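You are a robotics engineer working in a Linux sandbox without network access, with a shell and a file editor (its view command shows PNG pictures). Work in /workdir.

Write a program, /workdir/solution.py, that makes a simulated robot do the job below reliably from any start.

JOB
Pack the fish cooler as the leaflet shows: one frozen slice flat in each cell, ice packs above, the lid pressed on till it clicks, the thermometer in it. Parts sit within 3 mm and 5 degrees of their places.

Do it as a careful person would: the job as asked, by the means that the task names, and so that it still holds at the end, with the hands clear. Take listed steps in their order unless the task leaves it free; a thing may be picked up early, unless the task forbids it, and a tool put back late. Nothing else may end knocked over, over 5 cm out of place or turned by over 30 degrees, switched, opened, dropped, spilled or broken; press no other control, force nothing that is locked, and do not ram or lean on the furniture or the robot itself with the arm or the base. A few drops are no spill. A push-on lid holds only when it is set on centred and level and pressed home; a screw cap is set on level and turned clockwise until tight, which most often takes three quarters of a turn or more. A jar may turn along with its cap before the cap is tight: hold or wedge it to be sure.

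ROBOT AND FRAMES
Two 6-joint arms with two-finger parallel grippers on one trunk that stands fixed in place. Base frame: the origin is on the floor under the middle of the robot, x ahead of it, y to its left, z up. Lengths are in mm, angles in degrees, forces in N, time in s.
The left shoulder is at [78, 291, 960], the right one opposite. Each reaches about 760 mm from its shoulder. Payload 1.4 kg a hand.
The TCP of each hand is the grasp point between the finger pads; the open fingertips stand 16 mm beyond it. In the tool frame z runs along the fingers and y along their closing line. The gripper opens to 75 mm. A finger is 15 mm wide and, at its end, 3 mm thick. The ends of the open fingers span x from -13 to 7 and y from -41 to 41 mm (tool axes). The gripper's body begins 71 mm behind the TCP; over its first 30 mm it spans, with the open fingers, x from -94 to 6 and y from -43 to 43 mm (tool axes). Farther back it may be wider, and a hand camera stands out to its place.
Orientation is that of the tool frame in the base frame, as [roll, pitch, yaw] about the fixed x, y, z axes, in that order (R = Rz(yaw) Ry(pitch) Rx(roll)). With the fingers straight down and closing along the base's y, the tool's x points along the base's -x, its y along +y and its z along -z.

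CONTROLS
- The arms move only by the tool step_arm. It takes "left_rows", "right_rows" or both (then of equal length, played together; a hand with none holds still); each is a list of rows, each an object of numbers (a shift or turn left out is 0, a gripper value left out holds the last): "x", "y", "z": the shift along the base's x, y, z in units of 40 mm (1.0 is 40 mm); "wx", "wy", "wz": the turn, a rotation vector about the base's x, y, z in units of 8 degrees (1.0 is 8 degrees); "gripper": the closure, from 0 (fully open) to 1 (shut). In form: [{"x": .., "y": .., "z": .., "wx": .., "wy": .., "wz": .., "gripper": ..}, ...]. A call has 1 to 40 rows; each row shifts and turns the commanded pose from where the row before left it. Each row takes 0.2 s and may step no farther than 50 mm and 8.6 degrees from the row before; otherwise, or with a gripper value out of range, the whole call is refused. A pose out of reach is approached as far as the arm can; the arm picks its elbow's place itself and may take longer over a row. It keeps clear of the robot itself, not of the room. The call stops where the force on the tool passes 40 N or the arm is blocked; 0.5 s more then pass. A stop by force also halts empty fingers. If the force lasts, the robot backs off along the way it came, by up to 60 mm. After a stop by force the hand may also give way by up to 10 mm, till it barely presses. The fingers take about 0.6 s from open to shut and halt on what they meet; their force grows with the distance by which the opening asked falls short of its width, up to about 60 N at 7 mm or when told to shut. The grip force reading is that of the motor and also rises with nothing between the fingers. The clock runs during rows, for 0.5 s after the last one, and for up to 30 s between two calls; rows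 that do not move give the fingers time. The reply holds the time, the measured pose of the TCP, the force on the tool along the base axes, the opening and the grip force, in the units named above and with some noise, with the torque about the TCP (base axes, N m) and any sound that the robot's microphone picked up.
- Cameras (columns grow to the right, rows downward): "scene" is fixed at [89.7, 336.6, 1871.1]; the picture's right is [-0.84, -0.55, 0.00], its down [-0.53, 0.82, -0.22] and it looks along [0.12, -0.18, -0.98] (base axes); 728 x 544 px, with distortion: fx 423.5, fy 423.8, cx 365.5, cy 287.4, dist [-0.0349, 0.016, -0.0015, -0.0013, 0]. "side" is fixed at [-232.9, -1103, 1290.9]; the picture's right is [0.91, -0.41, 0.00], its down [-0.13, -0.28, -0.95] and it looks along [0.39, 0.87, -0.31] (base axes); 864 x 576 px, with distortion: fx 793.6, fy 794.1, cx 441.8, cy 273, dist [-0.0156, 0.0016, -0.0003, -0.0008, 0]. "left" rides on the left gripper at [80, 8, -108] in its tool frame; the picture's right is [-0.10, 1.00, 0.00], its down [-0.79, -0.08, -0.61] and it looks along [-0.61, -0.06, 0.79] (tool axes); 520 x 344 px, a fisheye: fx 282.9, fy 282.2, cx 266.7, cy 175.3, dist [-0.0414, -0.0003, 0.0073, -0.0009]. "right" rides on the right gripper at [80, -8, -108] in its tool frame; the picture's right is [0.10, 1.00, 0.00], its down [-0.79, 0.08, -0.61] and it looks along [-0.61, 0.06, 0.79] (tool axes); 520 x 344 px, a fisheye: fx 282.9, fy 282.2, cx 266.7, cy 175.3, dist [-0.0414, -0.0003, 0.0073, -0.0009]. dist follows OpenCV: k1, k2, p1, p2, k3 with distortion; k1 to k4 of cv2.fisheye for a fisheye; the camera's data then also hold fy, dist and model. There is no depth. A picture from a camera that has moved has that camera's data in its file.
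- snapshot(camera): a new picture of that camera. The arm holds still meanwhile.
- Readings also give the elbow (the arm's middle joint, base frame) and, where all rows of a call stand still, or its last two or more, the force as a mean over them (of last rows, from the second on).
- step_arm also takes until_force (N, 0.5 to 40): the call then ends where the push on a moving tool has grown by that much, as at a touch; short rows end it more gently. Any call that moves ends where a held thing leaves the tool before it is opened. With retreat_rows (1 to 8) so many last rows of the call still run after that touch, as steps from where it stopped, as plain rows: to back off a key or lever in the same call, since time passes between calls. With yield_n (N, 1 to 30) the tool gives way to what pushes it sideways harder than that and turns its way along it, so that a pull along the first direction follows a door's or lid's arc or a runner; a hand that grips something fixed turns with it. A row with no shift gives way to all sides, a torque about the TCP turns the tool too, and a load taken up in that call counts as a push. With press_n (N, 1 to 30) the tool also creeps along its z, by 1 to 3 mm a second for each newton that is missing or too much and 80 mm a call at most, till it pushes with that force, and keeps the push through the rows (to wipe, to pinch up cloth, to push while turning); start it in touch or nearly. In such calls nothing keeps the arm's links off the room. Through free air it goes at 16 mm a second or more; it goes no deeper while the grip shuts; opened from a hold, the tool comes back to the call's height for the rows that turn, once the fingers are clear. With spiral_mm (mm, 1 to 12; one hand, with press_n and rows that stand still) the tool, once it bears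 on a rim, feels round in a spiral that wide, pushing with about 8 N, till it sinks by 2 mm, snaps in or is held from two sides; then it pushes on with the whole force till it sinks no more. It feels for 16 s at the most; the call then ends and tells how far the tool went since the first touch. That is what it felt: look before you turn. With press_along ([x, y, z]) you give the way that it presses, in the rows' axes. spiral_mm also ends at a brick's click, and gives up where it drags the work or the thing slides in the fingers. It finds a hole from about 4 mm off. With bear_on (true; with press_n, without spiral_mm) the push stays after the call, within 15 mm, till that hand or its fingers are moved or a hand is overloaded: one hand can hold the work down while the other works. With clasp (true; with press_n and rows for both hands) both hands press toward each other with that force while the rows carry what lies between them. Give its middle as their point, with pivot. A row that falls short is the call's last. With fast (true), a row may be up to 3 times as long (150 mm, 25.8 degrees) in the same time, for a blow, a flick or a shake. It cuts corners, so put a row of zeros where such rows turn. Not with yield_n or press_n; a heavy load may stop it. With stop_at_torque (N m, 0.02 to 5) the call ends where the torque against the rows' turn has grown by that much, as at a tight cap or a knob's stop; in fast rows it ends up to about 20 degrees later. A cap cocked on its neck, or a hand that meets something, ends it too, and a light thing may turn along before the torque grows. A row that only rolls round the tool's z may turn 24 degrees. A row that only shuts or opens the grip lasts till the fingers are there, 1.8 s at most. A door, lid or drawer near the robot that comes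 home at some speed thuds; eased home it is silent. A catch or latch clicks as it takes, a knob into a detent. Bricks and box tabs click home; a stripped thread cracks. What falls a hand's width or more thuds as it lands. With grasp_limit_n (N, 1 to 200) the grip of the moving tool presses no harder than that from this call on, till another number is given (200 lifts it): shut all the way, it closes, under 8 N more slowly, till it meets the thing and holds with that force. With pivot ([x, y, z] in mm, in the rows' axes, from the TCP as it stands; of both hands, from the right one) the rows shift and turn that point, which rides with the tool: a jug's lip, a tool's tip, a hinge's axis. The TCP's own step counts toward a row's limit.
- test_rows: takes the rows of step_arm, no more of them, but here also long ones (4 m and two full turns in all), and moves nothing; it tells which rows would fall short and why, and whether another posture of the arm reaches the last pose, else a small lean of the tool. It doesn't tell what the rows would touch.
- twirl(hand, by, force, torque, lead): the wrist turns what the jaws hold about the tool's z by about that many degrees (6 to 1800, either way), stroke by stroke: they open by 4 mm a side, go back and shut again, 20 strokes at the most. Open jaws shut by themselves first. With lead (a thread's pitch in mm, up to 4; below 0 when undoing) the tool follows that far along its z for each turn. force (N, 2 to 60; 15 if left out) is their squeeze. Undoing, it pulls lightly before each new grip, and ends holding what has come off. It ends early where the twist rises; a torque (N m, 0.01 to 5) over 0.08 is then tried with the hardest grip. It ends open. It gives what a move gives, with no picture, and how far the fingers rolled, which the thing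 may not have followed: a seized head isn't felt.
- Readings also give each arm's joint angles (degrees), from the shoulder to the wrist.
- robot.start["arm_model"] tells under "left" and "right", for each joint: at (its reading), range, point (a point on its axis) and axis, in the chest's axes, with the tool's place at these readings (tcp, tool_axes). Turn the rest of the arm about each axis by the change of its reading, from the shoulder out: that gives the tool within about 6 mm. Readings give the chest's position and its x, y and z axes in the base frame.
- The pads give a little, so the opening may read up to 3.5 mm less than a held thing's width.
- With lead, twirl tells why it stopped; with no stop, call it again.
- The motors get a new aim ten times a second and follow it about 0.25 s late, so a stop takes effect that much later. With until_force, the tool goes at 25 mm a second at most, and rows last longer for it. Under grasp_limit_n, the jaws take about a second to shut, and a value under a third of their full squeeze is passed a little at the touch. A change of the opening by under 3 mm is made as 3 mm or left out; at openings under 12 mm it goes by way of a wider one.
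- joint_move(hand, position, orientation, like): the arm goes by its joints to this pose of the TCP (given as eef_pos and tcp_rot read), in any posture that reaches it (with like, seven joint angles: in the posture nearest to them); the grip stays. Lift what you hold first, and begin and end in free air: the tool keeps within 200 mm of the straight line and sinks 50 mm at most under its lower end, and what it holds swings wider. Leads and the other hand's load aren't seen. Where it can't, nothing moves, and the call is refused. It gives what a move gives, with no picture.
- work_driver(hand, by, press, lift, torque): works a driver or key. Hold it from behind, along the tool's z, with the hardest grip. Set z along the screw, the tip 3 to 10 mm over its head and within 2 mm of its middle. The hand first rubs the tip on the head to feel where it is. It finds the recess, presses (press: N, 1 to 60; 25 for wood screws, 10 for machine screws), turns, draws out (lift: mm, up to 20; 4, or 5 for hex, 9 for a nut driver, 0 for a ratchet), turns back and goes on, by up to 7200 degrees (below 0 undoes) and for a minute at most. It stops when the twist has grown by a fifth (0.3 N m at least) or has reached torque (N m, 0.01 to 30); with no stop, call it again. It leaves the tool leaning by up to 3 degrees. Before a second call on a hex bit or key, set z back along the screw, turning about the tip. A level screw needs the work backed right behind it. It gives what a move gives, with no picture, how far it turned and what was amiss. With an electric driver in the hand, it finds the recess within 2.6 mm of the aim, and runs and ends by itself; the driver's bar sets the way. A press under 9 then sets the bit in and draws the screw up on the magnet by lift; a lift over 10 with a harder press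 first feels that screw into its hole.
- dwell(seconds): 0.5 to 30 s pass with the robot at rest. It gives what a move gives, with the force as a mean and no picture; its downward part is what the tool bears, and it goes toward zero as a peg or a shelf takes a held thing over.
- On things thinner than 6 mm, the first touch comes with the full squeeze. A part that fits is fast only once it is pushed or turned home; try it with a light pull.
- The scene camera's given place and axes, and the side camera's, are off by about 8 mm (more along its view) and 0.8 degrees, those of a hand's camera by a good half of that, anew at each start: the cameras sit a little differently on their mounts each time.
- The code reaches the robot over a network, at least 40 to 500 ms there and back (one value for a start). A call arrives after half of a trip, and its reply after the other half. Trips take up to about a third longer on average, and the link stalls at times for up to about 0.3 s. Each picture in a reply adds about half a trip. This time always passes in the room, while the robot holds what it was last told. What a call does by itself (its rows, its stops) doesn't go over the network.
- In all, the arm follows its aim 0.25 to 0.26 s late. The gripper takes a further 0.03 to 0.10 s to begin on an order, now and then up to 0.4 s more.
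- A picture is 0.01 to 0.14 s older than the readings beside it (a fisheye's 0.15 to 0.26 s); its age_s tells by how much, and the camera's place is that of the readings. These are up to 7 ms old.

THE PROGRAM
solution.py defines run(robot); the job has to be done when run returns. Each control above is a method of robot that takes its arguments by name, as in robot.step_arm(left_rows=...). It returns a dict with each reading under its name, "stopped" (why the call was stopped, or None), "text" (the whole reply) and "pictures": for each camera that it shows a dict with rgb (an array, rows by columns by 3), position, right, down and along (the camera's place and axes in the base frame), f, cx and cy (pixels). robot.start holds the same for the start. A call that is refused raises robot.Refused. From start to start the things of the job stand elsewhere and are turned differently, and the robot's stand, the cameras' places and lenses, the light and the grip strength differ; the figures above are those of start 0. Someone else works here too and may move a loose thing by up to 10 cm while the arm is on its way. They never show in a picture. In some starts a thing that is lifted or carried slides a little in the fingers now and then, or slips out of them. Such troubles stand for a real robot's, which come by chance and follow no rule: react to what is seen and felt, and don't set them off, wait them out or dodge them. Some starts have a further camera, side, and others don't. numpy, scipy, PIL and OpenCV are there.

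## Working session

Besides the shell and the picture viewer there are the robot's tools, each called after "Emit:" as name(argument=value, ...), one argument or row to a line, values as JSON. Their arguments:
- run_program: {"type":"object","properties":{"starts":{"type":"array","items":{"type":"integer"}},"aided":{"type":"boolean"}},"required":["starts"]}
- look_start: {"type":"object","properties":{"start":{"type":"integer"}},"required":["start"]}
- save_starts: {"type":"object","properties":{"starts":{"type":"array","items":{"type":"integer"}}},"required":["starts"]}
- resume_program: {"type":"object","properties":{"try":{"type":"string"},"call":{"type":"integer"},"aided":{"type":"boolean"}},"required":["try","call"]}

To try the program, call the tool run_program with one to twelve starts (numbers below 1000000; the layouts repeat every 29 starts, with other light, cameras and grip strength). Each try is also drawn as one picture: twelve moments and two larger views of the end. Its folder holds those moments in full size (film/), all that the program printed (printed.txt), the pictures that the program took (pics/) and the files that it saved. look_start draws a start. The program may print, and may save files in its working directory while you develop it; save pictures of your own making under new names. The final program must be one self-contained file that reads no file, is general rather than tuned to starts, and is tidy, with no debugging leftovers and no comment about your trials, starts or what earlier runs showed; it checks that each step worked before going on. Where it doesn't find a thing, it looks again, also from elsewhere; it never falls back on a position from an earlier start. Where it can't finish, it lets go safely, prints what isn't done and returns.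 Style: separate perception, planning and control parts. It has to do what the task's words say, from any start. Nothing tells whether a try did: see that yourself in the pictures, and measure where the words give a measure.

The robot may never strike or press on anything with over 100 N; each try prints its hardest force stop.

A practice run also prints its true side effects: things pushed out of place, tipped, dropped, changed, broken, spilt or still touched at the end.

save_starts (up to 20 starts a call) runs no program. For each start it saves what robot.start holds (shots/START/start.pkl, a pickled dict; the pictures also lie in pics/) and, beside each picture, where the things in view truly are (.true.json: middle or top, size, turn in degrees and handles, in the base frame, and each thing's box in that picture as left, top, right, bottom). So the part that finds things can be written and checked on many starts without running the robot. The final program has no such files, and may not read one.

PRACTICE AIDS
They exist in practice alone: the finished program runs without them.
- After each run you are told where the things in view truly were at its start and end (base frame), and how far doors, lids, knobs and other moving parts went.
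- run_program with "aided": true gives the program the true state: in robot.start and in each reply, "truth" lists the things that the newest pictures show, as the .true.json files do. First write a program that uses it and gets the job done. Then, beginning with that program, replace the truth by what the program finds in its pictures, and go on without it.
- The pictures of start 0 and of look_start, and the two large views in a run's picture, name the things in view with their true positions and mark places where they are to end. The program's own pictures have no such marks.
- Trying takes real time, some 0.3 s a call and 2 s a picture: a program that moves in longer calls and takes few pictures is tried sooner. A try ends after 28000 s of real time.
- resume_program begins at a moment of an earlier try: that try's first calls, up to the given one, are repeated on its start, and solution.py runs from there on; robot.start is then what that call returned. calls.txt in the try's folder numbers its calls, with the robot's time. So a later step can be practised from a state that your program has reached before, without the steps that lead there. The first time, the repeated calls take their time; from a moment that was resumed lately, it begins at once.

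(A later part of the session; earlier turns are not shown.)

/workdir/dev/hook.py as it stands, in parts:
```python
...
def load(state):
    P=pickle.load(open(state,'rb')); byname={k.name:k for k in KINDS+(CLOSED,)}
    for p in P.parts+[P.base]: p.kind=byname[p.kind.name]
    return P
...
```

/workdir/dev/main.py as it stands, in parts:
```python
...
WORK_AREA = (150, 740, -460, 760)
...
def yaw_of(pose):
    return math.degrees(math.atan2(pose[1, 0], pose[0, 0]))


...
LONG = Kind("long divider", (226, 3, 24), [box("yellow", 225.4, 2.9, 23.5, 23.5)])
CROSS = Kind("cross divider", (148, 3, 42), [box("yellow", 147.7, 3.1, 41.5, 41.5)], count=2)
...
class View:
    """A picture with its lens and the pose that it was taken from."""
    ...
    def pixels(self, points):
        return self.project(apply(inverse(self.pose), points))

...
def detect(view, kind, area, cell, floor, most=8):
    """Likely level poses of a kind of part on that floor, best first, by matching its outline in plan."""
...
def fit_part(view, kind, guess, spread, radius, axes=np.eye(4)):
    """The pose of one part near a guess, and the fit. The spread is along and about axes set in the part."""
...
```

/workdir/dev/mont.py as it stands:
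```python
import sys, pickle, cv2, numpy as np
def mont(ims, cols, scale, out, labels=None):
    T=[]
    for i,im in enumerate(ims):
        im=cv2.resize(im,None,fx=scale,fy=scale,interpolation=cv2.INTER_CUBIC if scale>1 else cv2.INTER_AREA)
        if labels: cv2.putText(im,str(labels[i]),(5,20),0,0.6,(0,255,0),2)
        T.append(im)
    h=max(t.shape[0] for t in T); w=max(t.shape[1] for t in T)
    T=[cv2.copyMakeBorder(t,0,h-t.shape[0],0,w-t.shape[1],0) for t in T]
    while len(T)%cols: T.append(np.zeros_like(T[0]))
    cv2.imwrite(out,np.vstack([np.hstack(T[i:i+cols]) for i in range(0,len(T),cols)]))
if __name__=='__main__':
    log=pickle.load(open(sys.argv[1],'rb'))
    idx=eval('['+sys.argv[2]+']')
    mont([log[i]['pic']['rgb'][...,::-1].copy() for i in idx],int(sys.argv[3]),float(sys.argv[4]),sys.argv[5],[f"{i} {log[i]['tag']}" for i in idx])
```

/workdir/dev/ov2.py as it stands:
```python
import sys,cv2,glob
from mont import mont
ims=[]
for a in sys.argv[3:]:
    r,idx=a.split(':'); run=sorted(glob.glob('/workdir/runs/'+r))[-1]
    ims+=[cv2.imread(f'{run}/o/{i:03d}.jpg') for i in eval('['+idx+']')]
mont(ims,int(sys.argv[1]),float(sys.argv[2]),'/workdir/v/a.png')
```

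```bash
cd /workdir/runs; for s in 13 2 9 6; do echo == $s; grep -vE "^\[[0-9/s]*\] +(cal|PIC [0-9]+ (left|right) calibrate)" 019_start$s/log.txt | head -34 | cut -c1-260; done
```

```text
== 13
[3/5s] PIC 0 scene overhead_views
[6/14s] PIC 1 scene overhead_views
[6/14s] PARTS bas[473  70  86] lid[486 412  89] cro[320 459  90] cro[359 369  90] ice[ 513 -327  178] ice[ 520 -143   -2] ice[ 516 -235  178] sli[ 383 -322   -6] sli[ 303 -227  172] sli[ 377 -241   81] sli[ 300 -319    1] sli[ 390 -138  169] sli[ 307 -135    6
[22/62s] CAL right [ 0.4 -1.8  0.6  0.6  1.   2.4  1.   1.1  2.2  2.6  3.1 -4.6 -0.3  0.3  0.  -3.8  3.7 -1.1]
[43/124s] CAL left [-0.3 -1.8 -1.  -1.4 -1.2 -2.8  1.3  2.4  4.8 -3.1 -3.2  2.9 -0.3 -0.  -0.4 -1.6  3.6 -2.9]
[45/129s] PIC 20 left prepare
[45/129s]    refit thermometer m32/32/32 s0.6 (297.3 327.7 747.0 y-54.0 l0.0) d[   2.1   -1.3    0.     0.    -0.  -124. ]
[45/129s] STATE 45 
[45/129s] MOVE None
[45/129s] STATE 45 long divider
[48/137s] PIC 21 scene overhead_views
[51/146s] PIC 22 scene overhead_views
[51/146s]    grip 75 -> 75.0 0.0
[53/150s] PIC 23 left look_round
[53/150s]    grip 75 -> 75.0 0.1
[55/154s] PIC 24 left look_round
[55/154s]    grip 75 -> 75.0 0.0
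[57/158s] PIC 25 left look_round
[57/158s]    grip 75 -> 75.0 0.2
[59/162s] PIC 26 left look_round
[59/162s]    refit long divider m26/39/118 s0.8 NONE
[59/162s]    refit long divider m34/37/118 s1.2 NONE
[59/162s]    refit long divider m34/34/118 s0.7 NONE
[59/162s]    refit long divider m32/32/118 s1.0 NONE
[59/162s]    refit long divider m32/32/118 s1.1 NONE
[59/162s]    grip 75 -> 75.0 0.0
[61/166s] PIC 27 left look_round
[61/166s]    grip 75 -> 75.0 0.1
[63/170s] PIC 28 left look_round
[64/175s]    grip 75 -> 75.0 0.1
[66/180s] PIC 29 right look_round
[66/180s]    grip 75 -> 75.0 0.1
[68/184s] PIC 30 right look_round
[68/184s]    grip 75 -> 75.0 0.1
== 2
[3/4s] PIC 0 scene overhead_views
[6/12s] PIC 1 scene overhead_views
[6/12s] PARTS bas[466 116 102] lid[473 421  89] cro[350 453  90] ice[ 487 -279    1] ice[483 -97   1] ice[ 485 -188    1] sli[ 273 -192   -5] sli[ 358 -282   -3] sli[ 271 -101    9] sli[ 275 -284    4] sli[354 -99  -7] sli[ 356 -191    6] the[286 334 110]
[22/55s] CAL right [  1.1  -1.3  -0.5   1.9   2.    0.2   0.8   1.3   2.1   2.9   5.7  -2.5   0.7  -0.   -0.4 -16.7  -2.   -1.9]
[43/109s] CAL left [  0.5  -1.6  -0.5  -3.2  -0.2   2.6   0.9   1.    3.1  -2.4  -1.3   1.   -0.3   0.1  -0.2 -22.5  -1.2  -2.9]
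[45/113s] PIC 20 left prepare
[45/113s]    refit thermometer m32/32/32 s1.3 (284.7 339.2 746.9 y-53.0 l0.0) d[   5.    -0.6   -0.1   -0.    -0.  -163. ]
[45/113s] STATE 45 
[45/113s] MOVE None
[45/113s] STATE 45 long divider
[48/119s] PIC 21 scene overhead_views
[51/127s] PIC 22 scene overhead_views
[51/127s]    grip 75 -> 75.2 0.1
[53/131s] PIC 23 left look_round
[53/131s]    grip 75 -> 75.2 0.1
[55/134s] PIC 24 left look_round
[55/134s]    grip 75 -> 75.2 0.0
[57/138s] PIC 25 left look_round
[57/138s]    grip 75 -> 75.2 0.1
[59/141s] PIC 26 left look_round
[59/141s]    grip 75 -> 75.2 0.1
[61/144s] PIC 27 left look_round
[61/144s]    grip 75 -> 75.2 0.1
[63/148s] PIC 28 left look_round
[64/152s]    grip 75 -> 75.2 0.0
[66/156s] PIC 29 right look_round
[66/156s]    grip 75 -> 75.2 0.0
[68/159s] PIC 30 right look_round
[68/159s]    grip 75 -> 75.2 0.1
[70/163s] PIC 31 right look_round
[70/163s]    grip 75 -> 75.2 0.0
[72/166s] PIC 32 right look_round
[72/166s]    grip 75 -> 75.2 0.1
[74/170s] PIC 33 right look_round
== 9
[3/7s] PIC 0 scene overhead_views
[6/16s] PIC 1 scene overhead_views
[6/16s] PARTS bas[450 281  92] lid[457 594  88] cro[247 645  88] cro[287 644  88] ice[491 -47  -1] ice[ 489 -141   -1] ice[494  46 179] sli[275  51   7] sli[360  49 170] sli[ 263 -149   -1] sli[ 357 -138   -5] sli[274 -43  -7] sli[358 -44   4] the[261 509  60]
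[22/67s] CAL right [ -0.6  -1.6  -0.3  -0.1  -2.6   4.2   1.    1.2   2.   -1.1   8.3 -10.6   0.   -0.1  -0.1  17.2   3.9  -2.5]
[43/127s] CAL left [  0.5  -0.7   0.8  -1.4   0.9   2.4  -0.    0.6   2.7   0.2   0.  -11.4  -0.3   0.4  -0.2  14.4   5.9  -0.2]
[45/132s] PIC 20 left prepare
[45/132s]    refit thermometer m32/32/32 s1.5 (262.7 503.0 746.9 y-54.0 l0.0) d[  -4.5   -4.1   -0.1    0.    -0.  -114. ]
[45/132s] STATE 45 
[45/132s] MOVE None
[45/132s] STATE 45 long divider
[48/142s] PIC 21 scene overhead_views
[51/151s] PIC 22 scene overhead_views
[51/151s]    grip 75 -> 75.1 0.0
[53/156s] PIC 23 left look_round
[53/156s]    refit long divider m31/118/118 s1.1 NONE
[53/156s]    refit long divider m33/118/118 s1.2 NONE
[53/156s]    ends -7.25
[53/156s]    refit long divider m21/69/118 s0.2 NONE
[53/156s]    ends 5.75
[53/156s]    refit long divider m61/61/118 s0.1 (246.4 671.9 776.3 y87.5 l0.0) d[ 6.1 -2.   0.3  0.   0.   1.5]
[53/156s]    refit long divider m95/118/118 s1.4 (309.0 565.4 775.5 y87.2 l0.0) d[-4.5 -3.1 -0.5  0.   0.  -0.8]
[53/156s]    refit long divider m57/57/118 s1.4 NONE
[53/156s]    refit long divider m92/118/118 s1.0 (301.3 587.6 792.5 y87.2 l0.0) d[-0.2 -3.3  0.5  0.   0.   1.2]
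[53/156s]    ends -6.25
[53/156s]    refit long divider m31/82/118 s0.0 NONE
[53/156s]    refit long divider m87/118/118 s1.0 (294.3 587.0 806.3 y87.2 l0.0) d[-2.8 -2.5  0.3  0.  -0.   1.2]
[53/156s] MOVE long divider left tilt 0 cost 0.4 (309.0 565.4 775.5 y87.2 l0.0) -> (0.0 0.0 12.0 y0.0 l0.0) seat 0
[54/159s]    grip 22 -> 22.4 0.0
[56/162s] PIC 24 left take_hold
[56/162s]    refit long divider m0/118/118 s0.0 NONE
[56/162s]    refit long divider m89/110/118 s1.1 (323.3 581.5 775.8 y87.4 l0.0) d[ 4.1 -0.2  0.3  0.   0.  -0.6]
[56/162s]    ends 17.25
[56/162s]    refit long divider m31/31/118 s0.3 NONE
[56/162s]    refit long divider m34/70/118 s1.0 NONE
== 6
[3/6s] PIC 0 scene overhead_views
[6/15s] PIC 1 scene overhead_views
[6/15s] PARTS bas[591 133  89] lid[595 428  90] cro[386 472  90] ice[638 -81  -3] ice[ 634 -174  177] ice[ 629 -266  177] sli[ 419 -163   -8] sli[ 499 -259   -7] sli[ 415 -255    1] sli[424 -71   6] sli[507 -75 -11] sli[ 502 -166    2] the[405 335 160]
[22/65s] CAL right [ 0.3 -2.2  0.4 -0.6  0.2  1.   1.   0.8  1.6  0.3 -1.1 -9.2  0.   0.3 -0.2 14.1  5.4 -1.7]
[43/128s] CAL left [ 0.3 -0.2 -0.8  0.7  0.4 -0.4  0.1  1.8  3.7 -1.5  1.6 -1.9  0.2  0.1 -0.  11.1  8.4 -2.6]
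[45/134s] PIC 20 left prepare
[45/134s]    refit thermometer m32/32/32 s0.4 (406.9 335.4 747.0 y-53.0 l0.0) d[ -1.2  -0.7  -0.   -0.   -0.  147. ]
[45/134s] STATE 45 
[45/134s] MOVE base left tilt 0 cost 1.9 (590.8 133.4 740.0 y89.1 l0.0) -> (530.8 133.4 740.0 y89.1 l0.0) seat None
[46/136s]    grip 34 -> 34.2 0.0
[48/142s] PIC 21 left take_hold
[48/142s]    refit base m155/155/182 s0.6 (591.1 131.5 739.5 y88.9 l0.1) d[-1.9 -0.3 -0.5  0.1  0.  -0.2]
[49/144s]    settle 0 [ 0.2 -0.4 -2.4  0.1  0.1  0.1] lag 1.8 
[50/144s] PIC 22 left take_hold
[50/144s]    refit base m95/95/182 s1.0 (592.1 131.3 740.4 y88.8 l0.2) d[-0.2 -1.   0.9 -0.   0.2 -0.1]
[51/146s]    settle 1 [-0.2  0.8 -1.7 -0.1  0.3 -0. ] lag 2.7 
[55/151s]    lower 4 [ 0.1 -0.4  0.   0.  -0.  -0.1] lag 3.4 [0.3, -0.1, 0.3]
[55/151s]    settle 0 [ 0.1 -0.4  0.   0.  -0.  -0.1] lag 3.4 
[56/153s]    grip 0 -> 11.8 37.5
[58/158s]    grip 28 -> 27.8 0.1
[61/164s] PIC 23 left slide_cooler
[61/164s]    refit base m170/170/182 s1.0 (535.5 134.8 740.6 y88.5 l0.2) d[3.1 0.7 0.2 0.2 0.1 0. ]
[61/164s] STATE 61 long divider
[64/172s] PIC 24 scene overhead_views
[67/182s] PIC 25 scene overhead_views
[68/184s]    grip 75 -> 74.5 0.2
[70/188s] PIC 26 left look_round
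[70/188s]    grip 75 -> 74.5 0.0
[72/192s] PIC 27 left look_round
[72/192s]    ends -1.0
[72/192s]    refit long divider m89/118/118 s0.2 (443.7 468.7 777.2 y89.7 l0.0) d[-3.3 -3.7  1.2  0.   0.  -0.3]
[72/192s]    ends 21.0
[72/192s]    refit long divider m77/118/118 s0.1 (425.7 497.4 806.5 y89.7 l0.0) d[21.4 -3.7  0.5  0.   0.  -0.3]
[72/192s] MOVE long divider left tilt 0 cost 3.0 (443.7 468.7 777.2 y89.7 l0.0) -> (0.0 0.0 12.0 y0.0 l0.0) seat 0
```

```bash
cd /workdir/dev && cat > y2.py <<'EOF'
import sys,pickle,glob
from main import *
np.set_printoptions(precision=1,suppress=True,linewidth=220)
for s in sys.argv[1:]:
    print('==',s)
    ims=[]
    for i in (0,1):
        d=pickle.load(open(f'../runs/{s}/raw/{i:03d}.pkl','rb')); v=View(d['pic'])
        if i==0: print([(t['name'][:5],t['centre'],t['yaw']) for t in d['truth'] if 'divider' in t['name']])
        for kind in (LONG,CROSS):
            for score,pose in detect(v,kind,WORK_AREA,3,kind.rests_on,kind.count+3):
                p,r=fit_part(v,kind,pose,(3,3,3,.2,.2,2),3)
                print(i,kind.name[:4],'%.2f'%score,pose[:2,3],'->',p[:3,3],'%.0f'%yaw_of(p),r.matched,r.in_view,r.total)
        t=[t for t in d['truth'] if 'long' in t['name']][0]
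        u=v.pixels(np.array(t['centre'],float)).astype(int)
        ims.append(cv2.resize(d['pic']['rgb'][max(0,u[1]-70):u[1]+70,u[0]-70:u[0]+70,::-1],(420,420),interpolation=cv2.INTER_CUBIC))
    cv2.imwrite(f'/tmp/{s}.png',np.hstack(ims))
cv2.imwrite('/workdir/v/a.png',np.vstack([np.hstack([cv2.imread(f'/tmp/{s}.png') for s in sys.argv[1+k:3+k]]) for k in range(0,len(sys.argv)-1,2)]))
EOF
python3 y2.py 019_start13 019_start2 019_start9 019_start6
```

```text
== 019_start13
[('long ', [361.0, 411.0, 756.0], -91.0), ('cross', [322.0, 457.0, 765.0], -91.0), ('cross', [282.0, 458.0, 765.0], -91.0)]
0 long 0.77 [360. 416.] -> [358.2 415.2 743.9] 89 [33.] [118.] [118.]
0 long 0.54 [279. 500.] -> [277.8 501.5 744.8] 89 [24.] [118.] [118.]
0 long 0.52 [321. 497.] -> [318.3 496.2 744.1] 89 [25.] [118.] [118.]
0 cros 0.91 [321. 455.] -> [319.6 459.1 746. ] 90 [37.] [78.] [78.]
0 cros 0.89 [282. 461.] -> [280.5 461.8 744.5] 89 [28.] [78.] [78.]
0 cros 0.86 [360. 371.] -> [359.  369.5 742.7] 90 [36.] [78.] [78.]
0 cros 0.70 [363. 464.] -> [361.5 464.  744.2] 89 [25.] [78.] [78.]
1 long 0.80 [360. 419.] -> [358.  416.2 742.9] 89 [32.] [118.] [118.]
1 long 0.54 [279. 500.] -> [277.8 499.9 744.2] 89 [25.] [118.] [118.]
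1 long 0.52 [318. 494.] -> [317.8 496.6 745.1] 89 [14.] [118.] [118.]
1 cros 0.89 [321. 452.] -> [319.6 451.2 743.9] 90 [23.] [78.] [78.]
1 cros 0.87 [282. 455.] -> [279.5 455.8 744.8] 90 [24.] [78.] [78.]
1 cros 0.85 [360. 371.] -> [359.  369.5 742.8] 90 [37.] [78.] [78.]
1 cros 0.70 [363. 464.] -> [361.5 464.  744.2] 89 [25.] [78.] [78.]
1 cros 0.51 [ 519. -208.] -> [ 519.2 -202.7  743.3] 178 [35.] [78.] [78.]
== 019_start2
[('long ', [370.0, 430.0, 756.0], -91.0), ('cross', [331.0, 475.0, 765.0], -91.0), ('cross', [291.0, 476.0, 765.0], -91.0)]
0 long 0.76 [348. 425.] -> [346.8 424.1 743.7] 89 [29.] [118.] [118.]
0 long 0.53 [309. 434.] -> [307.3 433.9 744.2] 91 [29.] [118.] [118.]
0 cros 0.91 [270. 467.] -> [269.6 467.  744. ] 91 [17.] [78.] [78.]
0 cros 0.90 [309. 467.] -> [309.1 466.5 743.9] 91 [19.] [78.] [78.]
0 cros 0.88 [351. 452.] -> [349.5 452.6 744.4] 90 [35.] [78.] [78.]
0 cros 0.66 [348. 359.] -> [348.1 359.  744. ] 90 [27.] [78.] [78.]
0 cros 0.50 [ 486. -115.] -> [ 486. -115.  744.] 0 [0.] [78.] [78.]
1 long 0.79 [348. 425.] -> [346.8 424.  743.7] 89 [31.] [118.] [118.]
1 cros 0.92 [309. 467.] -> [308.8 466.8 743.8] 91 [20.] [78.] [78.]
1 cros 0.89 [348. 389.] -> [348.4 389.  744. ] 90 [29.] [78.] [78.]
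1 cros 0.89 [270. 464.] -> [269.2 465.4 744.6] 90 [17.] [78.] [78.]
1 cros 0.70 [351. 482.] -> [349.8 482.  744.2] 90 [21.] [78.] [78.]
1 cros 0.51 [ 489. -295.] -> [ 489.  -301.1  745.4] 1 [35.] [78.] [78.]
== 019_start9
[('long ', [314.0, 584.0, 756.0], -92.0), ('cross', [276.0, 631.0, 765.0], -92.0), ('cross', [236.0, 632.0, 765.0], -92.0)]
0 long 0.84 [324. 602.] -> [322.7 599.6 743. ] 88 [25.] [118.] [118.]
0 long 0.53 [249. 692.] -> [252.5 691.9 744.8] 88 [37.] [118.] [118.]
0 long 0.52 [291. 677.] -> [293.5 676.8 744.6] 88 [40.] [118.] [118.]
0 cros 0.87 [243. 644.] -> [246.6 645.2 745.1] 88 [39.] [78.] [78.]
0 cros 0.86 [318. 560.] -> [317.6 559.7 743.9] 90 [21.] [78.] [78.]
0 cros 0.83 [285. 644.] -> [287.4 644.3 744.8] 88 [39.] [78.] [78.]
0 cros 0.73 [321. 653.] -> [321.6 653.  744.2] 90 [21.] [78.] [78.]
1 cros 0.50 [480.  35.] -> [480.  35. 744.] 0 [0.] [78.] [78.]
1 cros 0.50 [480.  80.] -> [480.2  84.6 742.7] 178 [35.] [78.] [78.]
== 019_start6
[('long ', [457.0, 417.0, 756.0], -90.0), ('cross', [417.0, 462.0, 765.0], -90.0), ('cross', [377.0, 462.0, 765.0], -90.0)]
0 long 0.61 [465. 428.] -> [465.5 426.8 743.8] 91 [21.] [118.] [118.]
0 cros 0.79 [387. 470.] -> [385.6 471.4 744.3] 90 [40.] [78.] [78.]
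0 cros 0.77 [426. 473.] -> [425.3 472.1 743.8] 90 [14.] [78.] [78.]
0 cros 0.75 [465. 383.] -> [465.2 383.9 743.6] 90 [22.] [78.] [78.]
0 cros 0.59 [465. 476.] -> [464.9 476.  744. ] 90 [10.] [78.] [78.]
1 long 0.68 [465. 428.] -> [465.5 426.8 743.8] 91 [19.] [118.] [118.]
1 cros 0.85 [387. 473.] -> [386.  472.1 743.5] 90 [43.] [78.] [78.]
1 cros 0.82 [426. 470.] -> [425.3 470.3 744.1] 90 [11.] [78.] [78.]
1 cros 0.76 [465. 392.] -> [465.2 392.  744. ] 90 [9.] [78.] [78.]
1 cros 0.63 [465. 485.] -> [464.9 485.  744. ] 90 [8.] [78.] [78.]
```

View /workdir/v/a.png

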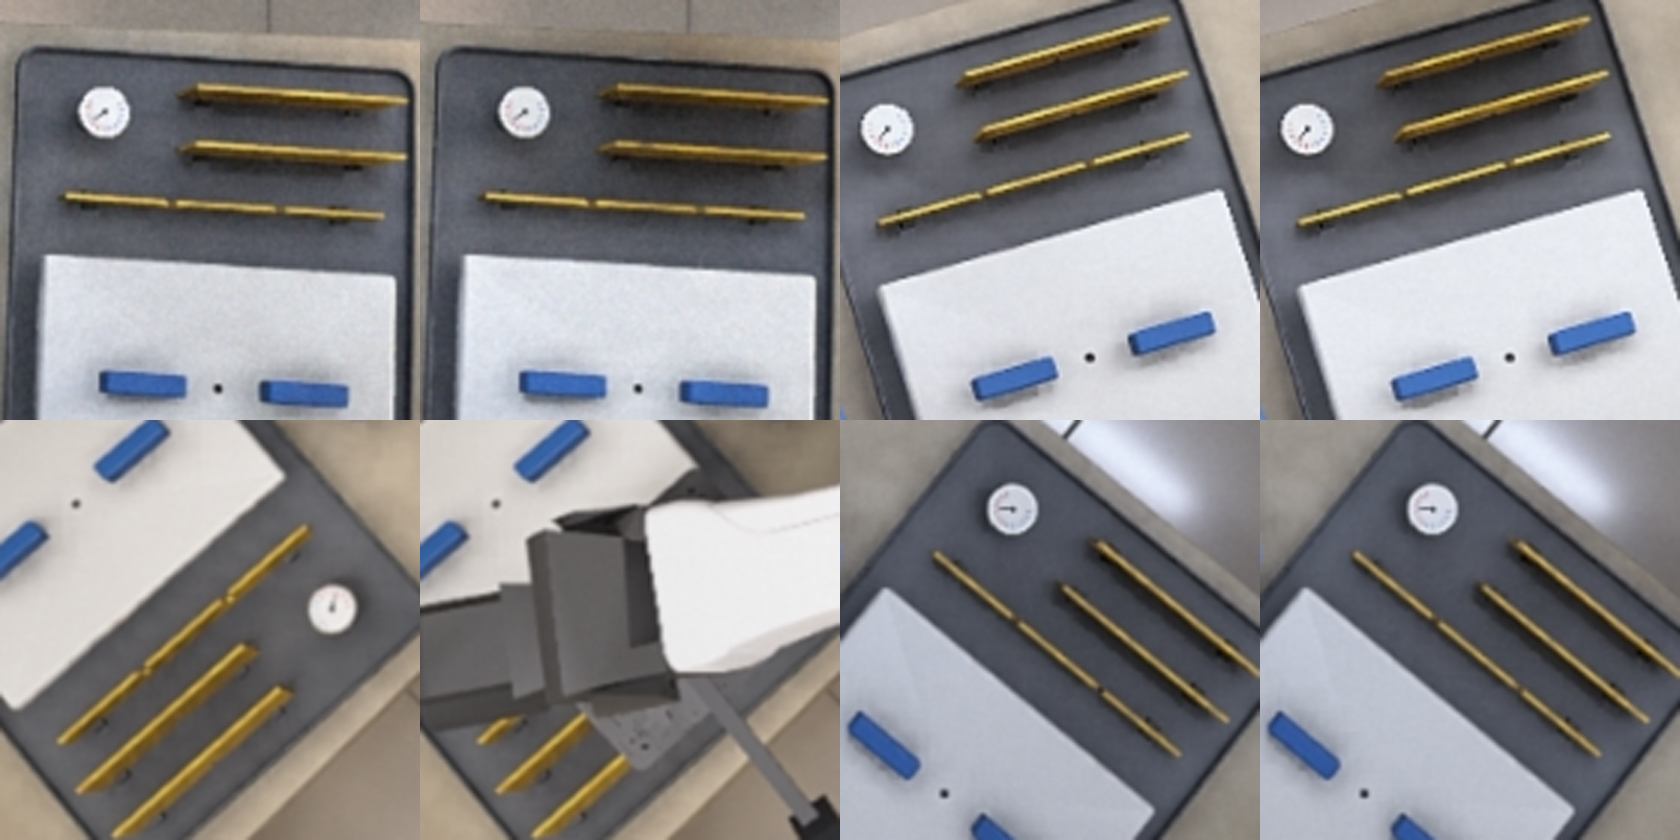

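```bash
cd /workdir/runs && grep -vE "^\[[0-9/s]*\] +(cal|PIC [0-9]+ (left|right) calibrate|   p )" 019_start21/log.txt | head -150 | cut -c1-190
```

```text
[3/6s] PIC 0 scene overhead_views
[6/15s] PIC 1 scene overhead_views
[6/15s] PARTS bas[585 315  87] lid[609 620  94] lon[481 612  94] cro[396 651  92] cro[435 654  92] ice[634 -14  -1] ice[635  78  -1] ice[ 632 -107   -1] sli[503 -11   4] sli[419  -9  -6] sli
[16/51s] CAL right [  0.7  -1.3  -0.5  -1.5  -1.2  -1.8   1.6   1.    1.8  -0.9   3.4 -12.    0.2  -0.2  -0.3  27.5   1.1  -1.3]
[37/112s] CAL left [ 1.3 -2.1  0.2 -2.3  0.4 -0.8  0.8  1.4  2.9 -2.6 -2.1 -9.8 -0.2  0.3  0.2 16.   4.1 -1.2]
[39/115s] PIC 17 left prepare
[39/115s]    refit thermometer m32/32/32 s0.3 (426.3 518.9 747.3 y-49.0 l0.0) d[  0.8   0.    0.3   0.   -0.  -69. ]
[39/115s] STATE 39 
[39/115s] MOVE base left tilt 0 cost 0.1 (584.9 314.7 740.0 y87.1 l0.0) -> (544.9 314.7 740.0 y87.1 l0.0) seat None
[40/118s]    grip 34 -> 33.8 0.0
[42/125s] PIC 18 left take_hold
[42/125s]    refit base m156/156/182 s1.0 (586.2 312.9 740.4 y87.0 l0.3) d[-1.8 -1.3  0.4 -0.2 -0.2 -0.1]
[45/129s]    settle 2 [ 0.9  0.2  1.3 -0.1 -0.2  0. ] lag -0.6 
[46/129s] PIC 19 left take_hold
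[46/129s]    refit base m99/99/182 s1.0 (586.9 313.8 740.9 y87.0 l0.2) d[ 0.9 -0.7  0.5 -0.   0.3 -0.1]
[47/131s]    settle 1 [-0.1  0.9 -1.3 -0.3  0.3 -0.1] lag 0.3 
[51/135s]    lower 4 [ 1.  -0.4  0.6 -0.  -0.4 -0.1] lag 1.3 [-6.0, -0.2, 0.7]
[54/139s]    settle 3 [-0.4 -0.   0.   0.  -0.1 -0. ] lag -2.8 
[55/141s]    grip 0 -> 11.8 37.4
[57/145s]    grip 28 -> 27.7 0.0
[60/151s] PIC 20 left slide_cooler
[60/151s]    refit base m141/141/182 s1.0 (547.9 318.0 740.5 y87.0 l0.1) d[ 3.6  1.4 -0.4 -0.  -0.   0.1]
[60/151s] STATE 60 long divider
[60/151s] MOVE long divider left tilt 16 cost 4.9 (480.9 612.1 744.0 y93.5 l0.0) -> (0.0 0.0 12.0 y0.0 l0.0) seat 0
[61/152s]    grip 22 -> 21.8 0.0
[63/158s] PIC 21 left take_hold
[63/158s]    refit long divider m111/118/118 s0.6 (478.8 613.4 744.2 y93.6 l0.0) d[ 1.4  2.   0.2 -0.   0.   0.1]
[64/160s]    settle 0 [-0.9 -0.6 -2.1 -0.3 -0.1 -0.2] lag 1.6 
[65/160s] PIC 22 left take_hold
[65/160s]    refit long divider m110/118/118 s0.3 (479.5 613.5 744.3 y93.6 l0.0) d[ 0.1 -0.7  0.1  0.  -0.   0. ]
[67/163s]    settle 2 [ 0.7 -0.   1.1  0.1  0.1 -0. ] lag 0.9 
[71/167s]    lower 4 [ 0.4  0.7  1.4  0.  -0.1  0.1] lag 0.3 [-1.3, -0.5, 0.6]
[72/168s]    settle 1 [ 0.2  0.   0.8  0.  -0.1  0. ] lag -0.3 
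[73/171s]    grip 0 -> 2.1 37.1
[76/177s] PIC 23 left place
[76/177s]    ends 2.0
[76/177s]    ends -6.5
[76/177s]    ends -2.25
[76/177s]    ends 0.75
[76/177s]    ends 3.0
[76/177s]    ends -4.5
[76/177s]    ends 3.5
[76/177s]    ends -5.5
[76/177s]    ends -6.75
[76/177s]    load m26/26/118 s0.7 [-8.3 -0.7  2.1  0.  -2.5 -0.7]
[76/177s]    refit base m182/182/182 s1.7 (548.0 314.5 739.4 y86.6 l0.5) d[-3.5 -0.3 -1.1 -0.2  0.4 -0.3]
[79/183s]    lower 2 [ 0.6 -0.4  2.7 -0.2  0.  -0.1] lag 1.8 [0.9, 0.0, 0.7]
[82/186s]    settle 3 [ 0.1  0.   0.3  0.1 -0.1 -0. ] lag 2.0 
[83/186s] PIC 24 left place
[83/186s]    load m25/26/118 s0.3 [-0.   0.1  0.   0.   0.1  0.2]
[83/186s]    refit base m142/142/182 s1.5 (547.8 317.1 740.7 y86.9 l0.3) d[ 2.6  0.3  1.2  0.1 -0.2  0.3]
[87/191s]    settle 4 [-0.1  0.3 -0.1  0.1  0.1 -0. ] lag 1.3 
[91/196s]    lower 4 [-1.5 -0.9  1.8 -0.5  0.4  0.1] lag 11.0 [-1.6, -0.1, 3.0]
[98/205s]    settle 7 [ 4.2  3.7 -1.3  1.  -1.2 -0.5] lag 2.6 
[99/205s] PIC 25 left place
[99/205s]    refit base m125/125/182 s0.8 (548.1 315.5 740.8 y86.8 l0.3) d[-1.7 -0.3  0.2  0.1  0.1 -0.1]
[101/207s]    settle 2 [ 0.3 -0.4 -0.   0.1  0.  -0.3] lag 4.3 
[110/218s]    lower 9 [ -0.8  -0.5 -10.9  -0.1   0.2   0. ] lag 17.6 [0.2, -0.7, 6.6]
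[112/220s]    PRESS 25 clicks 0 (545.7 267.6 787.3 y-92.6 l166.6) -> (545.8 266.8 788.0 y-92.7 l166.6)
[112/220s] SETBACK the long divider does not go down into its place
[114/223s] PIC 26 left place
[114/223s]    load m26/26/118 s0.9 [-0.2  0.  -0.1 -0.1 -0.7 -0.2]
[114/223s]    refit base m182/182/182 s1.1 (547.6 314.2 739.6 y86.6 l0.5) d[-1.3  0.5 -1.2 -0.2  0.1 -0.2]
[116/228s]    lower 1 [ 0.6 -0.7  0.5 -0.2  0.2  0. ] lag 2.6 [-0.1, -0.7, -0.1]
[116/228s]    settle 0 [ 0.6 -0.7  0.5 -0.2  0.2  0. ] lag 2.6 
[117/228s] PIC 27 left place
[117/228s]    load m25/26/118 s0.1 [ 0.1 -0.1 -0.1  0.   0.  -0.1]
[117/228s]    refit base m141/141/182 s1.6 (547.9 317.3 740.6 y86.9 l0.3) d[ 3.1 -0.1  1.   0.1 -0.2  0.2]
[123/235s]    settle 6 [-0.  -0.4  0.3  0.  -0.2 -0.1] lag -4.7 
[126/239s]    lower 3 [ 0.6  0.2  0.8  0.1  0.2 -0. ] lag 1.1 [-1.3, 0.7, 0.4]
[126/239s]    settle 0 [ 0.6  0.2  0.8  0.1  0.2 -0. ] lag 1.1 
[127/239s] PIC 28 left place
[127/239s]    refit base m126/126/182 s0.7 (548.4 316.5 740.9 y86.8 l0.1) d[-0.8 -0.5  0.3  0.1 -0.1 -0.1]
[129/242s]    settle 2 [-0.5 -0.4  0.7 -0.2 -0.1  0.1] lag -0.4 
[138/252s]    lower 9 [ -1.3   0.3 -10.3  -0.2   0.4   0.1] lag 13.0 [-2.3, 0.6, 4.8]
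[141/256s]    PRESS 25 clicks 0 (546.7 268.1 787.3 y-92.4 l167.0) -> (543.4 268.3 788.0 y-92.5 l167.1)
[141/256s] SETBACK the long divider does not go down into its place
[143/259s] PIC 29 left place
[143/259s]    load m26/26/118 s0.2 [-0.   0.1  0.  -0.   0.   0. ]
[143/259s]    refit base m182/182/182 s1.7 (548.1 314.0 739.4 y86.6 l0.5) d[-2.5  0.1 -1.4 -0.3  0.3 -0.1]
[145/263s]    lower 1 [ 0.3  0.1 -0.2 -0.   0.2  0.2] lag 2.6 [0.5, -0.3, 0.6]
[145/263s]    settle 0 [ 0.3  0.1 -0.2 -0.   0.2  0.2] lag 2.6 
[146/263s] PIC 30 left place
[146/263s]    load m26/26/118 s0.1 [ 0.1 -0.1 -0.   0.  -0.  -0. ]
[146/263s]    refit base m142/142/182 s1.6 (548.0 317.0 740.4 y86.9 l0.3) d[ 3.   0.3  1.   0.1 -0.2  0.3]
[150/268s]    settle 4 [-0.4 -0.3 -0.3 -0.1 -0.  -0.1] lag -1.3 
[153/272s]    lower 3 [ 1.  -0.6  1.8 -0.1 -0.1  0. ] lag 0.1 [-3.6, 0.0, -0.7]
[154/274s]    settle 1 [ 0.7 -0.4  0.9 -0.1 -0.1  0. ] lag -0.5 
[155/274s] PIC 31 left place
[155/274s]    refit base m126/126/182 s0.6 (548.2 316.6 740.8 y86.8 l0.2) d[-0.4 -0.2  0.4  0.1 -0.1 -0.1]
[158/278s]    settle 3 [ 0.5 -0.3  1.   0.  -0.  -0. ] lag 0.2 
[167/288s]    lower 9 [ -1.   -0.1 -10.5  -0.1   0.3   0. ] lag 14.1 [-2.7, 0.3, 5.6]
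[170/292s]    PRESS 25 clicks 0 (546.3 268.7 787.5 y-92.3 l167.1) -> (543.2 268.2 788.6 y-92.5 l167.1)
[170/292s] SETBACK the long divider does not go down into its place
[172/295s] PIC 32 left place
[172/295s]    load m26/26/118 s0.1 [-0.   0.   0.  -0.   0.1  0. ]
[172/295s]    refit base m182/182/182 s1.5 (547.9 313.6 739.7 y86.6 l0.5) d[-3.   0.1 -1.1 -0.2  0.3 -0.3]
[174/299s]    lower 1 [ 0.9  0.4  0.3 -0.1 -0.1  0.2] lag 2.7 [-1.6, 0.2, 0.8]
[174/299s]    settle 0 [ 0.9  0.4  0.3 -0.1 -0.1  0.2] lag 2.7 
[175/299s] PIC 33 left place
[175/299s]    load m26/26/118 s0.1 [ 0.1 -0.  -0.1  0.  -0.1 -0. ]
[175/299s]    refit base m142/142/182 s1.5 (548.3 316.5 740.1 y86.8 l0.3) d[ 2.9 -0.3  0.3  0.1 -0.2  0.2]
[179/304s]    settle 4 [-0.5  0.4 -0.2  0.1  0.2  0. ] lag 1.2 
[182/308s]    lower 3 [-0.3 -0.4  0.9 -0.1  0.   0. ] lag 2.0 [5.2, -0.6, 0.4]
[182/308s]    settle 0 [-0.3 -0.4  0.9 -0.1  0.   0. ] lag 2.0 
[183/308s] PIC 34 left place
[183/308s]    refit base m126/126/182 s0.8 (548.3 317.7 740.8 y86.9 l0.1) d[ 1.2  0.1  0.7  0.1 -0.1  0.1]
[184/309s]    settle 1 [-0.1  0.3  0.1 -0.   0.  -0.1] lag 1.8 
[192/319s]    lower 8 [ -2.    0.1 -10.7   0.    0.6   0.1] lag 10.9 [-1.8, 0.3, 2.9]
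[195/322s]    PRESS 25 clicks 0 (547.4 269.5 787.6 y-92.3 l167.2) -> (543.3 270.0 788.4 y-92.4 l167.2)
[195/322s] SETBACK the long divider does not go down into its place
[197/326s] PIC 35 left put_down
[197/326s]    load m26/26/118 s0.1 [-0.1  0.   0.1 -0.   0.1  0. ]
[199/330s]    settle 2 [ 0.8 -0.5 -1.4 -0.   0.3 -0. ] lag 0.8 
[202/333s]    lower 3 [ -0.1  -0.2 -22.9   0.1  -0.    0.1] lag 16.2 [-2.9, -1.6, 4.6]
[204/336s]    grip 14 -> 14.1 0.1
[205/338s] STATE 205 long divider
[205/338s] MOVE long divider left tilt 8 cost 6.0 (479.5 613.5 744.3 y93.6 l0.0) -> (0.0 0.0 12.0 y0.0 l0.0) seat 0
[206/339s]    grip 22 -> 22.1 0.1
[208/341s] PIC 36 left take_hold
[208/341s]    ends 6.75
[208/341s]    refit long divider m114/118/118 s0.1 (482.1 621.8 744.4 y92.1 l0.0) d[ 8.1 -3.1  0.1  0.  -0.  -1.5]
[208/341s] SETBACK the long divider does not lie as expected
[208/341s] STATE 208 long divider
[208/341s] MOVE long divider left tilt 16 cost 7.0 (482.1 621.8 744.4 y92.1 l0.0) -> (0.0 0.0 12.0 y0.0 l0.0) seat 0
[208/341s]    grip 22 -> 22.1 0.1
[210/344s] PIC 37 left take_hold
[210/344s]    ends 1.25
[210/344s]    refit long divider m112/118/118 s0.3 (481.6 622.3 744.5 y92.1 l0.0) d[ 0.6  0.5  0.1 -0.  -0.  -0. ]
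[213/348s]    settle 2 [-1.3 -0.2  1.2 -0.1  0.2  0. ] lag -3.0 
[214/348s] PIC 38 left take_hold
[214/348s]    ends 1.0
[214/348s]    refit long divider m114/114/118 s0.3 (480.3 624.9 745.0 y92.4 l0.0) d[ 2.6  1.1  0.5 -0.   0.   0.3]
[221/356s]    settle 7 [-1.3 -1.  -1.1 -0.1  0.2  0. ] lag 0.4 
[227/363s]    lower 6 [-0.6  1.   1.7  0.2 -0.3 -0.1] lag 0.7 [5.8, 3.5, -1.0]
[230/367s]    settle 3 [ 0.3  0.   0.3 -0.   0.1  0.1] lag -4.3 
[231/369s]    grip 0 -> 2.1 36.5
[234/376s] PIC 39 left place
[234/376s]    ends 2.25
[234/376s]    ends -5.25
[234/376s]    ends 1.75
[234/376s]    ends 3.5
[234/376s]    ends -2.25
[234/376s]    ends 2.25
[234/376s]    ends 4.75
[234/376s]    ends 6.5
[234/376s]    ends -5.75
[234/376s]    load m26/26/118 s0.5 [-8.2 -0.2  1.3  0.  -1.7 -0.1]
[234/376s]    refit base m182/182/182 s1.3 (547.9 314.8 739.9 y86.6 l0.5) d[-2.9  0.2 -0.9 -0.2  0.3 -0.2]
[236/380s]    lower 1 [-0.5 -0.6  1.  -0.2  0.3  0. ] lag 1.5 [8.9, -1.4, -0.5]
```

```bash
cd /workdir/dev && python3 ov2.py 3 0.8 019_start21:22,23,24,25,39,40; python3 w5.py lon,cro 019_start21 | cut -c1-200;  awk -F'[[/]' '$2>=255' ../runs/019_start21/log.txt | grep -v "ends " | cut -c1-170
```

```text
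start21 23 lon h113 tilt 16 err [-9.8 -0.2  0.1] load 26/26 sc26 [-8.3 -0.7  2.1  0.  -2.5 -0.7] base True 182/182 [ 0.3 -3.4 -1.2]
start21 24 lon h 70 tilt 13 err [-9.9 -1.2 -0.7] load 25/26 sc25 [-0.   0.1  0.   0.   0.1  0.2] base True 142/142 [-0.2  2.7  1.2]
start21 26 lon h115 tilt 14 err [-11.1  -0.8 -14.4] load 26/26 sc26 [-0.2  0.  -0.1 -0.1 -0.7 -0.2] base True 182/182 [-0.4 -1.2 -1.3]
start21 27 lon h 70 tilt 13 err [-11.3  -0.9 -14.3] load 26/26 sc26 [ 0.1 -0.1 -0.1  0.   0.  -0.1] base True 141/141 [0.3 3.  0.9]
start21 29 lon h112 tilt 13 err [-12.1  -0.5 -14.7] load 26/26 sc26 [-0.   0.1  0.  -0.   0.   0. ] base True 182/182 [-0.1 -2.4 -1.6]
start21 30 lon h 70 tilt 13 err [-11.2  -0.8 -15. ] load 26/26 sc26 [ 0.1 -0.1 -0.   0.  -0.  -0. ] base True 142/142 [-0.2  3.   1. ]
start21 32 lon h112 tilt 13 err [-11.7  -0.7 -15.6] load 26/26 sc26 [-0.   0.   0.  -0.   0.1  0. ] base True 182/182 [-0.2 -2.9 -1.2]
start21 33 lon h 69 tilt 13 err [-10.8  -0.6 -15.3] load 26/26 sc26 [ 0.1 -0.  -0.1  0.  -0.1 -0. ] base True 142/142 [0.5 2.9 0.3]
start21 39 lon h110 tilt 16 err [-10.4  -0.   -6.6] load 26/26 sc26 [-8.2 -0.2  1.3  0.  -1.7 -0.1] base True 182/182 [-0.3 -2.8 -1.1]
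start21 40 lon h 68 tilt 14 err [ 2.  -0.2 -6.2] load 18/21 sc18 [11.5  0.1  0.1  0.  -0.5  0.3] base True 142/142 [0.1 1.8 0.6]
start21 45 cro h107 tilt  8 err [-0.1 -0.1 -4.2] load 20/20 sc20 [ 1.  -0.   0.2  0.   0.5 -0.1] base True 162/162 [ 0.6  1.1 -0.2]
start21 46 cro h 68 tilt  8 err [-0.  -0.6 -3.9] load 20/20 sc20 [ 0.  -0.  -0.1  0.  -0.1 -0. ] base True 158/158 [0.9 0.8 0.5]
start21 50 cro h106 tilt 16 err [-0.1 -4.9  7.3] load 18/26 sc18 [  4.1  -0.3   4.9   0.  -20.1   0.4] base True 164/164 [-0.1 -0.9 -0.2]
start21 51 cro h115 tilt 10 err [-0.1 -4.8  6.4] load 18/26 sc18 [ 0.7 -0.   0.2  0.   0.1 -0. ] base True 144/144 [-0.   1.   0.5]
start21 52 cro h114 tilt 10 err [-0.1 -4.8  6.2] load 19/26 sc19 [-0.2  0.  -0.  -0.  -0.3 -0. ] base True 144/144 [-0.2  0.3 -0.2]
long divider 5 rms [ 9.7  0.8 11.9]
cross divider 1 rms [0.  0.6 3.9]
[264/412s]    lower 10 [-0.3  0.7  1.7  0.1 -0.1  0.1] lag 2.1 [4.3, 0.3, 0.2]
[265/413s]       p (545.3 253.5 777.4 y-93.5 l166.5) lag 8.4 [-0.2, 1.0, 3.3]
[266/414s]       p (545.4 253.5 777.1 y-93.5 l166.5) lag 16.1 [2.8, 1.7, 6.0]
[267/416s]       p (545.5 253.5 776.6 y-93.6 l166.6) lag 23.5 [0.7, 1.9, 8.2]
[268/417s]       p (545.9 253.6 775.4 y-93.5 l166.9) lag 30.3 [-0.1, 1.1, 10.8]
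[269/418s]       p (545.8 253.6 776.8 y-93.5 l166.9) lag 2.4 [1.6, 1.2, 1.2]
[269/418s]    PRESS 25 clicks 0 (545.0 253.5 779.1 y-93.6 l166.5) -> (545.8 253.6 776.8 y-93.5 l166.9)
[270/420s]    grip 13 -> 13.2 0.0
[271/422s] STATE 271 long divider
[272/423s]    grip 75 -> 75.0 0.0
[274/425s] PIC 42 left examine
[274/425s]    refit base m156/156/182 s0.9 (547.7 312.8 740.3 y86.8 l0.4) d[-2.2  0.7 -0.5  0.1  0.2  0.2]
[274/425s]    refit long divider m99/105/118 s0.4 (547.6 311.9 752.3 y86.8 l0.4) d[-1.  0. -0. -0.  0.  0.]
[274/425s]   SEAT long divider [0. 0.] [-1.  0. -0. -0.  0.  0.] truth [-1.  -0.1  0.   0. ]
[274/425s] STATE 274 cross divider
[274/425s] MOVE cross divider left tilt 8 cost 2.2 (395.7 651.3 744.0 y92.0 l0.0) -> (-38.5 0.0 12.0 y-90.0 l0.0) seat 0
[275/428s]    grip 22 -> 22.3 0.1
[277/432s] PIC 43 left take_hold
[277/432s]    refit cross divider m73/78/78 s0.7 (396.3 652.0 744.1 y93.3 l0.0) d[ 0.7 -0.7  0.1  0.   0.   1.4]
[279/435s]    settle 1 [-0.1 -0.4 -0.6  0.   0.4 -0. ] lag 3.0 
[280/435s] PIC 44 left take_hold
[280/435s]    refit cross divider m66/78/78 s0.5 (396.3 652.9 744.3 y93.5 l0.0) d[ 0.9  0.   0.2 -0.   0.   0.2]
[281/437s]    settle 1 [ 0.2  0.4  0.9  0.2 -0.1 -0.1] lag 1.4 
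[285/441s]    lower 4 [ 0.   0.1  0.3  0.1  0.  -0. ] lag 1.9 [-0.8, -1.6, 1.0]
[285/441s]    settle 0 [ 0.   0.1  0.3  0.1  0.  -0. ] lag 1.9 
[286/444s]    grip 0 -> 2.3 35.9
[289/452s] PIC 45 left place
[289/452s]    load m20/20/78 s0.4 [ 1.  -0.   0.2  0.   0.5 -0.1]
[289/452s]    refit base m162/162/182 s0.4 (548.2 313.8 740.2 y86.7 l0.3) d[ 1.1 -0.5 -0.2 -0.1 -0.1 -0.1]
[292/456s]    lower 2 [ 0.   0.6  4.1  0.1 -0.   0. ] lag -0.3 [0.8, 0.1, -0.6]
[295/460s]    settle 3 [-0.1  0.1  1.   0.1 -0.1  0. ] lag -5.2 
[296/460s] PIC 46 left place
[296/460s]    load m20/20/78 s0.1 [ 0.  -0.  -0.1  0.  -0.1 -0. ]
[296/460s]    refit base m158/158/182 s0.8 (549.2 314.6 740.6 y86.8 l0.2) d[ 0.8 -0.9  0.5 -0.1 -0.1  0.1]
[299/464s]    settle 3 [ 0.1 -0.   0.3 -0.2  0.2 -0.1] lag -2.4 
[315/482s]    lower 16 [-0.2  1.   0.8  0.1 -0.1  0. ] lag 1.9 [5.6, -0.7, 1.9]
[316/484s]       p (527.7 276.8 790.6 y176.9 l171.5) lag 9.4 [-2.7, 0.6, 5.2]
[317/485s]       p (527.6 276.8 790.5 y176.9 l171.5) lag 17.3 [1.6, 0.5, 7.2]
[318/486s]       p (528.1 276.7 788.7 y176.9 l171.2) lag 23.5 [1.1, -0.3, 8.7]
[319/487s]       p (528.2 277.7 788.2 y177.0 l171.2) lag 31.0 [-4.2, -0.6, 13.0]
[320/489s]       p (528.5 277.2 789.4 y176.9 l171.2) lag 2.2 [1.4, 0.3, 1.3]
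[320/489s]    PRESS 25 clicks 0 (527.8 276.4 791.0 y176.9 l171.6) -> (528.5 277.2 789.4 y176.9 l171.2)
[321/490s]    grip 13 -> 13.2 0.0
[322/492s] STATE 322 cross divider
[323/493s]    grip 75 -> 74.8 0.0
[325/495s] PIC 47 left examine
[325/495s]    refit base m166/166/182 s0.3 (548.5 314.5 740.2 y86.8 l0.2) d[-0.2  0.6 -0.4  0.  -0.  -0. ]
[325/495s]    refit cross divider m68/68/78 s0.4 (545.7 275.2 752.3 y176.6 l0.2) d[ 0.6  0.9 -0.  -0.  -0.  -0.1]
[325/495s]   SEAT cross divider [-38.5   0. ] [ 0.6  0.9 -0.  -0.  -0.  -0.1] truth [ 0.3  0.6  0.  -0. ]
[325/495s] MOVE cross divider left tilt 16 cost 2.6 (435.5 653.9 744.0 y92.1 l0.0) -> (38.5 0.0 12.0 y-90.0 l0.0) seat 1
[326/498s]    grip 22 -> 21.8 0.1
[328/502s] PIC 48 left take_hold
[328/502s]    refit cross divider m65/78/78 s0.7 (435.9 657.9 744.6 y93.3 l0.0) d[ 4.  -0.6  0.6  0.  -0.   1.3]
[330/506s]    settle 1 [-0.8 -0.9  0.8 -0.   0.  -0.1] lag 0.6 
[331/506s] PIC 49 left take_hold
[331/506s]    refit cross divider m70/78/78 s0.5 (435.9 656.7 744.5 y93.5 l0.0) d[-1.1  0.1 -0.1 -0.  -0.   0.2]
[335/511s]    settle 4 [ 0.3 -0.   0.3  0.1 -0.1 -0.1] lag -4.8 
[340/516s]    lower 5 [ 0.1 -0.2  0.5 -0.1  0.2 -0. ] lag 2.4 [0.5, -0.5, 0.3]
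[340/516s]    settle 0 [ 0.1 -0.2  0.5 -0.1  0.2 -0. ] lag 2.4 
[341/518s]    grip 0 -> 2.1 36.0
[344/526s] PIC 50 left place
[344/526s]    load m14/18/78 s0.1 [  4.1  -0.3   4.9   0.  -20.1   0.4]
[344/526s]    refit base m164/164/182 s0.6 (548.4 313.6 740.0 y86.7 l0.1) d[-0.9  0.1 -0.2 -0.1 -0.2 -0.1]
[344/526s] SETBACK the cross divider's place is out of reach
[346/529s] PIC 51 left place
[346/529s]    load m22/27/78 s0.2 [ 0.7 -0.   0.2  0.   0.1 -0. ]
[346/529s]    refit base m144/144/182 s0.4 (548.4 314.6 740.5 y86.7 l0.1) d[1.  0.1 0.5 0.  0.  0.1]
[346/529s] SETBACK the cross divider's place is out of reach
[348/532s] PIC 52 left place
[348/532s]    load m20/26/78 s0.1 [-0.2  0.  -0.  -0.  -0.3 -0. ]
[348/532s]    refit base m144/144/182 s0.2 (548.2 314.9 740.4 y86.8 l0.1) d[ 0.3  0.2 -0.2  0.   0.   0. ]
[348/532s] SETBACK the cross divider's place is out of reach
[348/532s] END cpu 41
```

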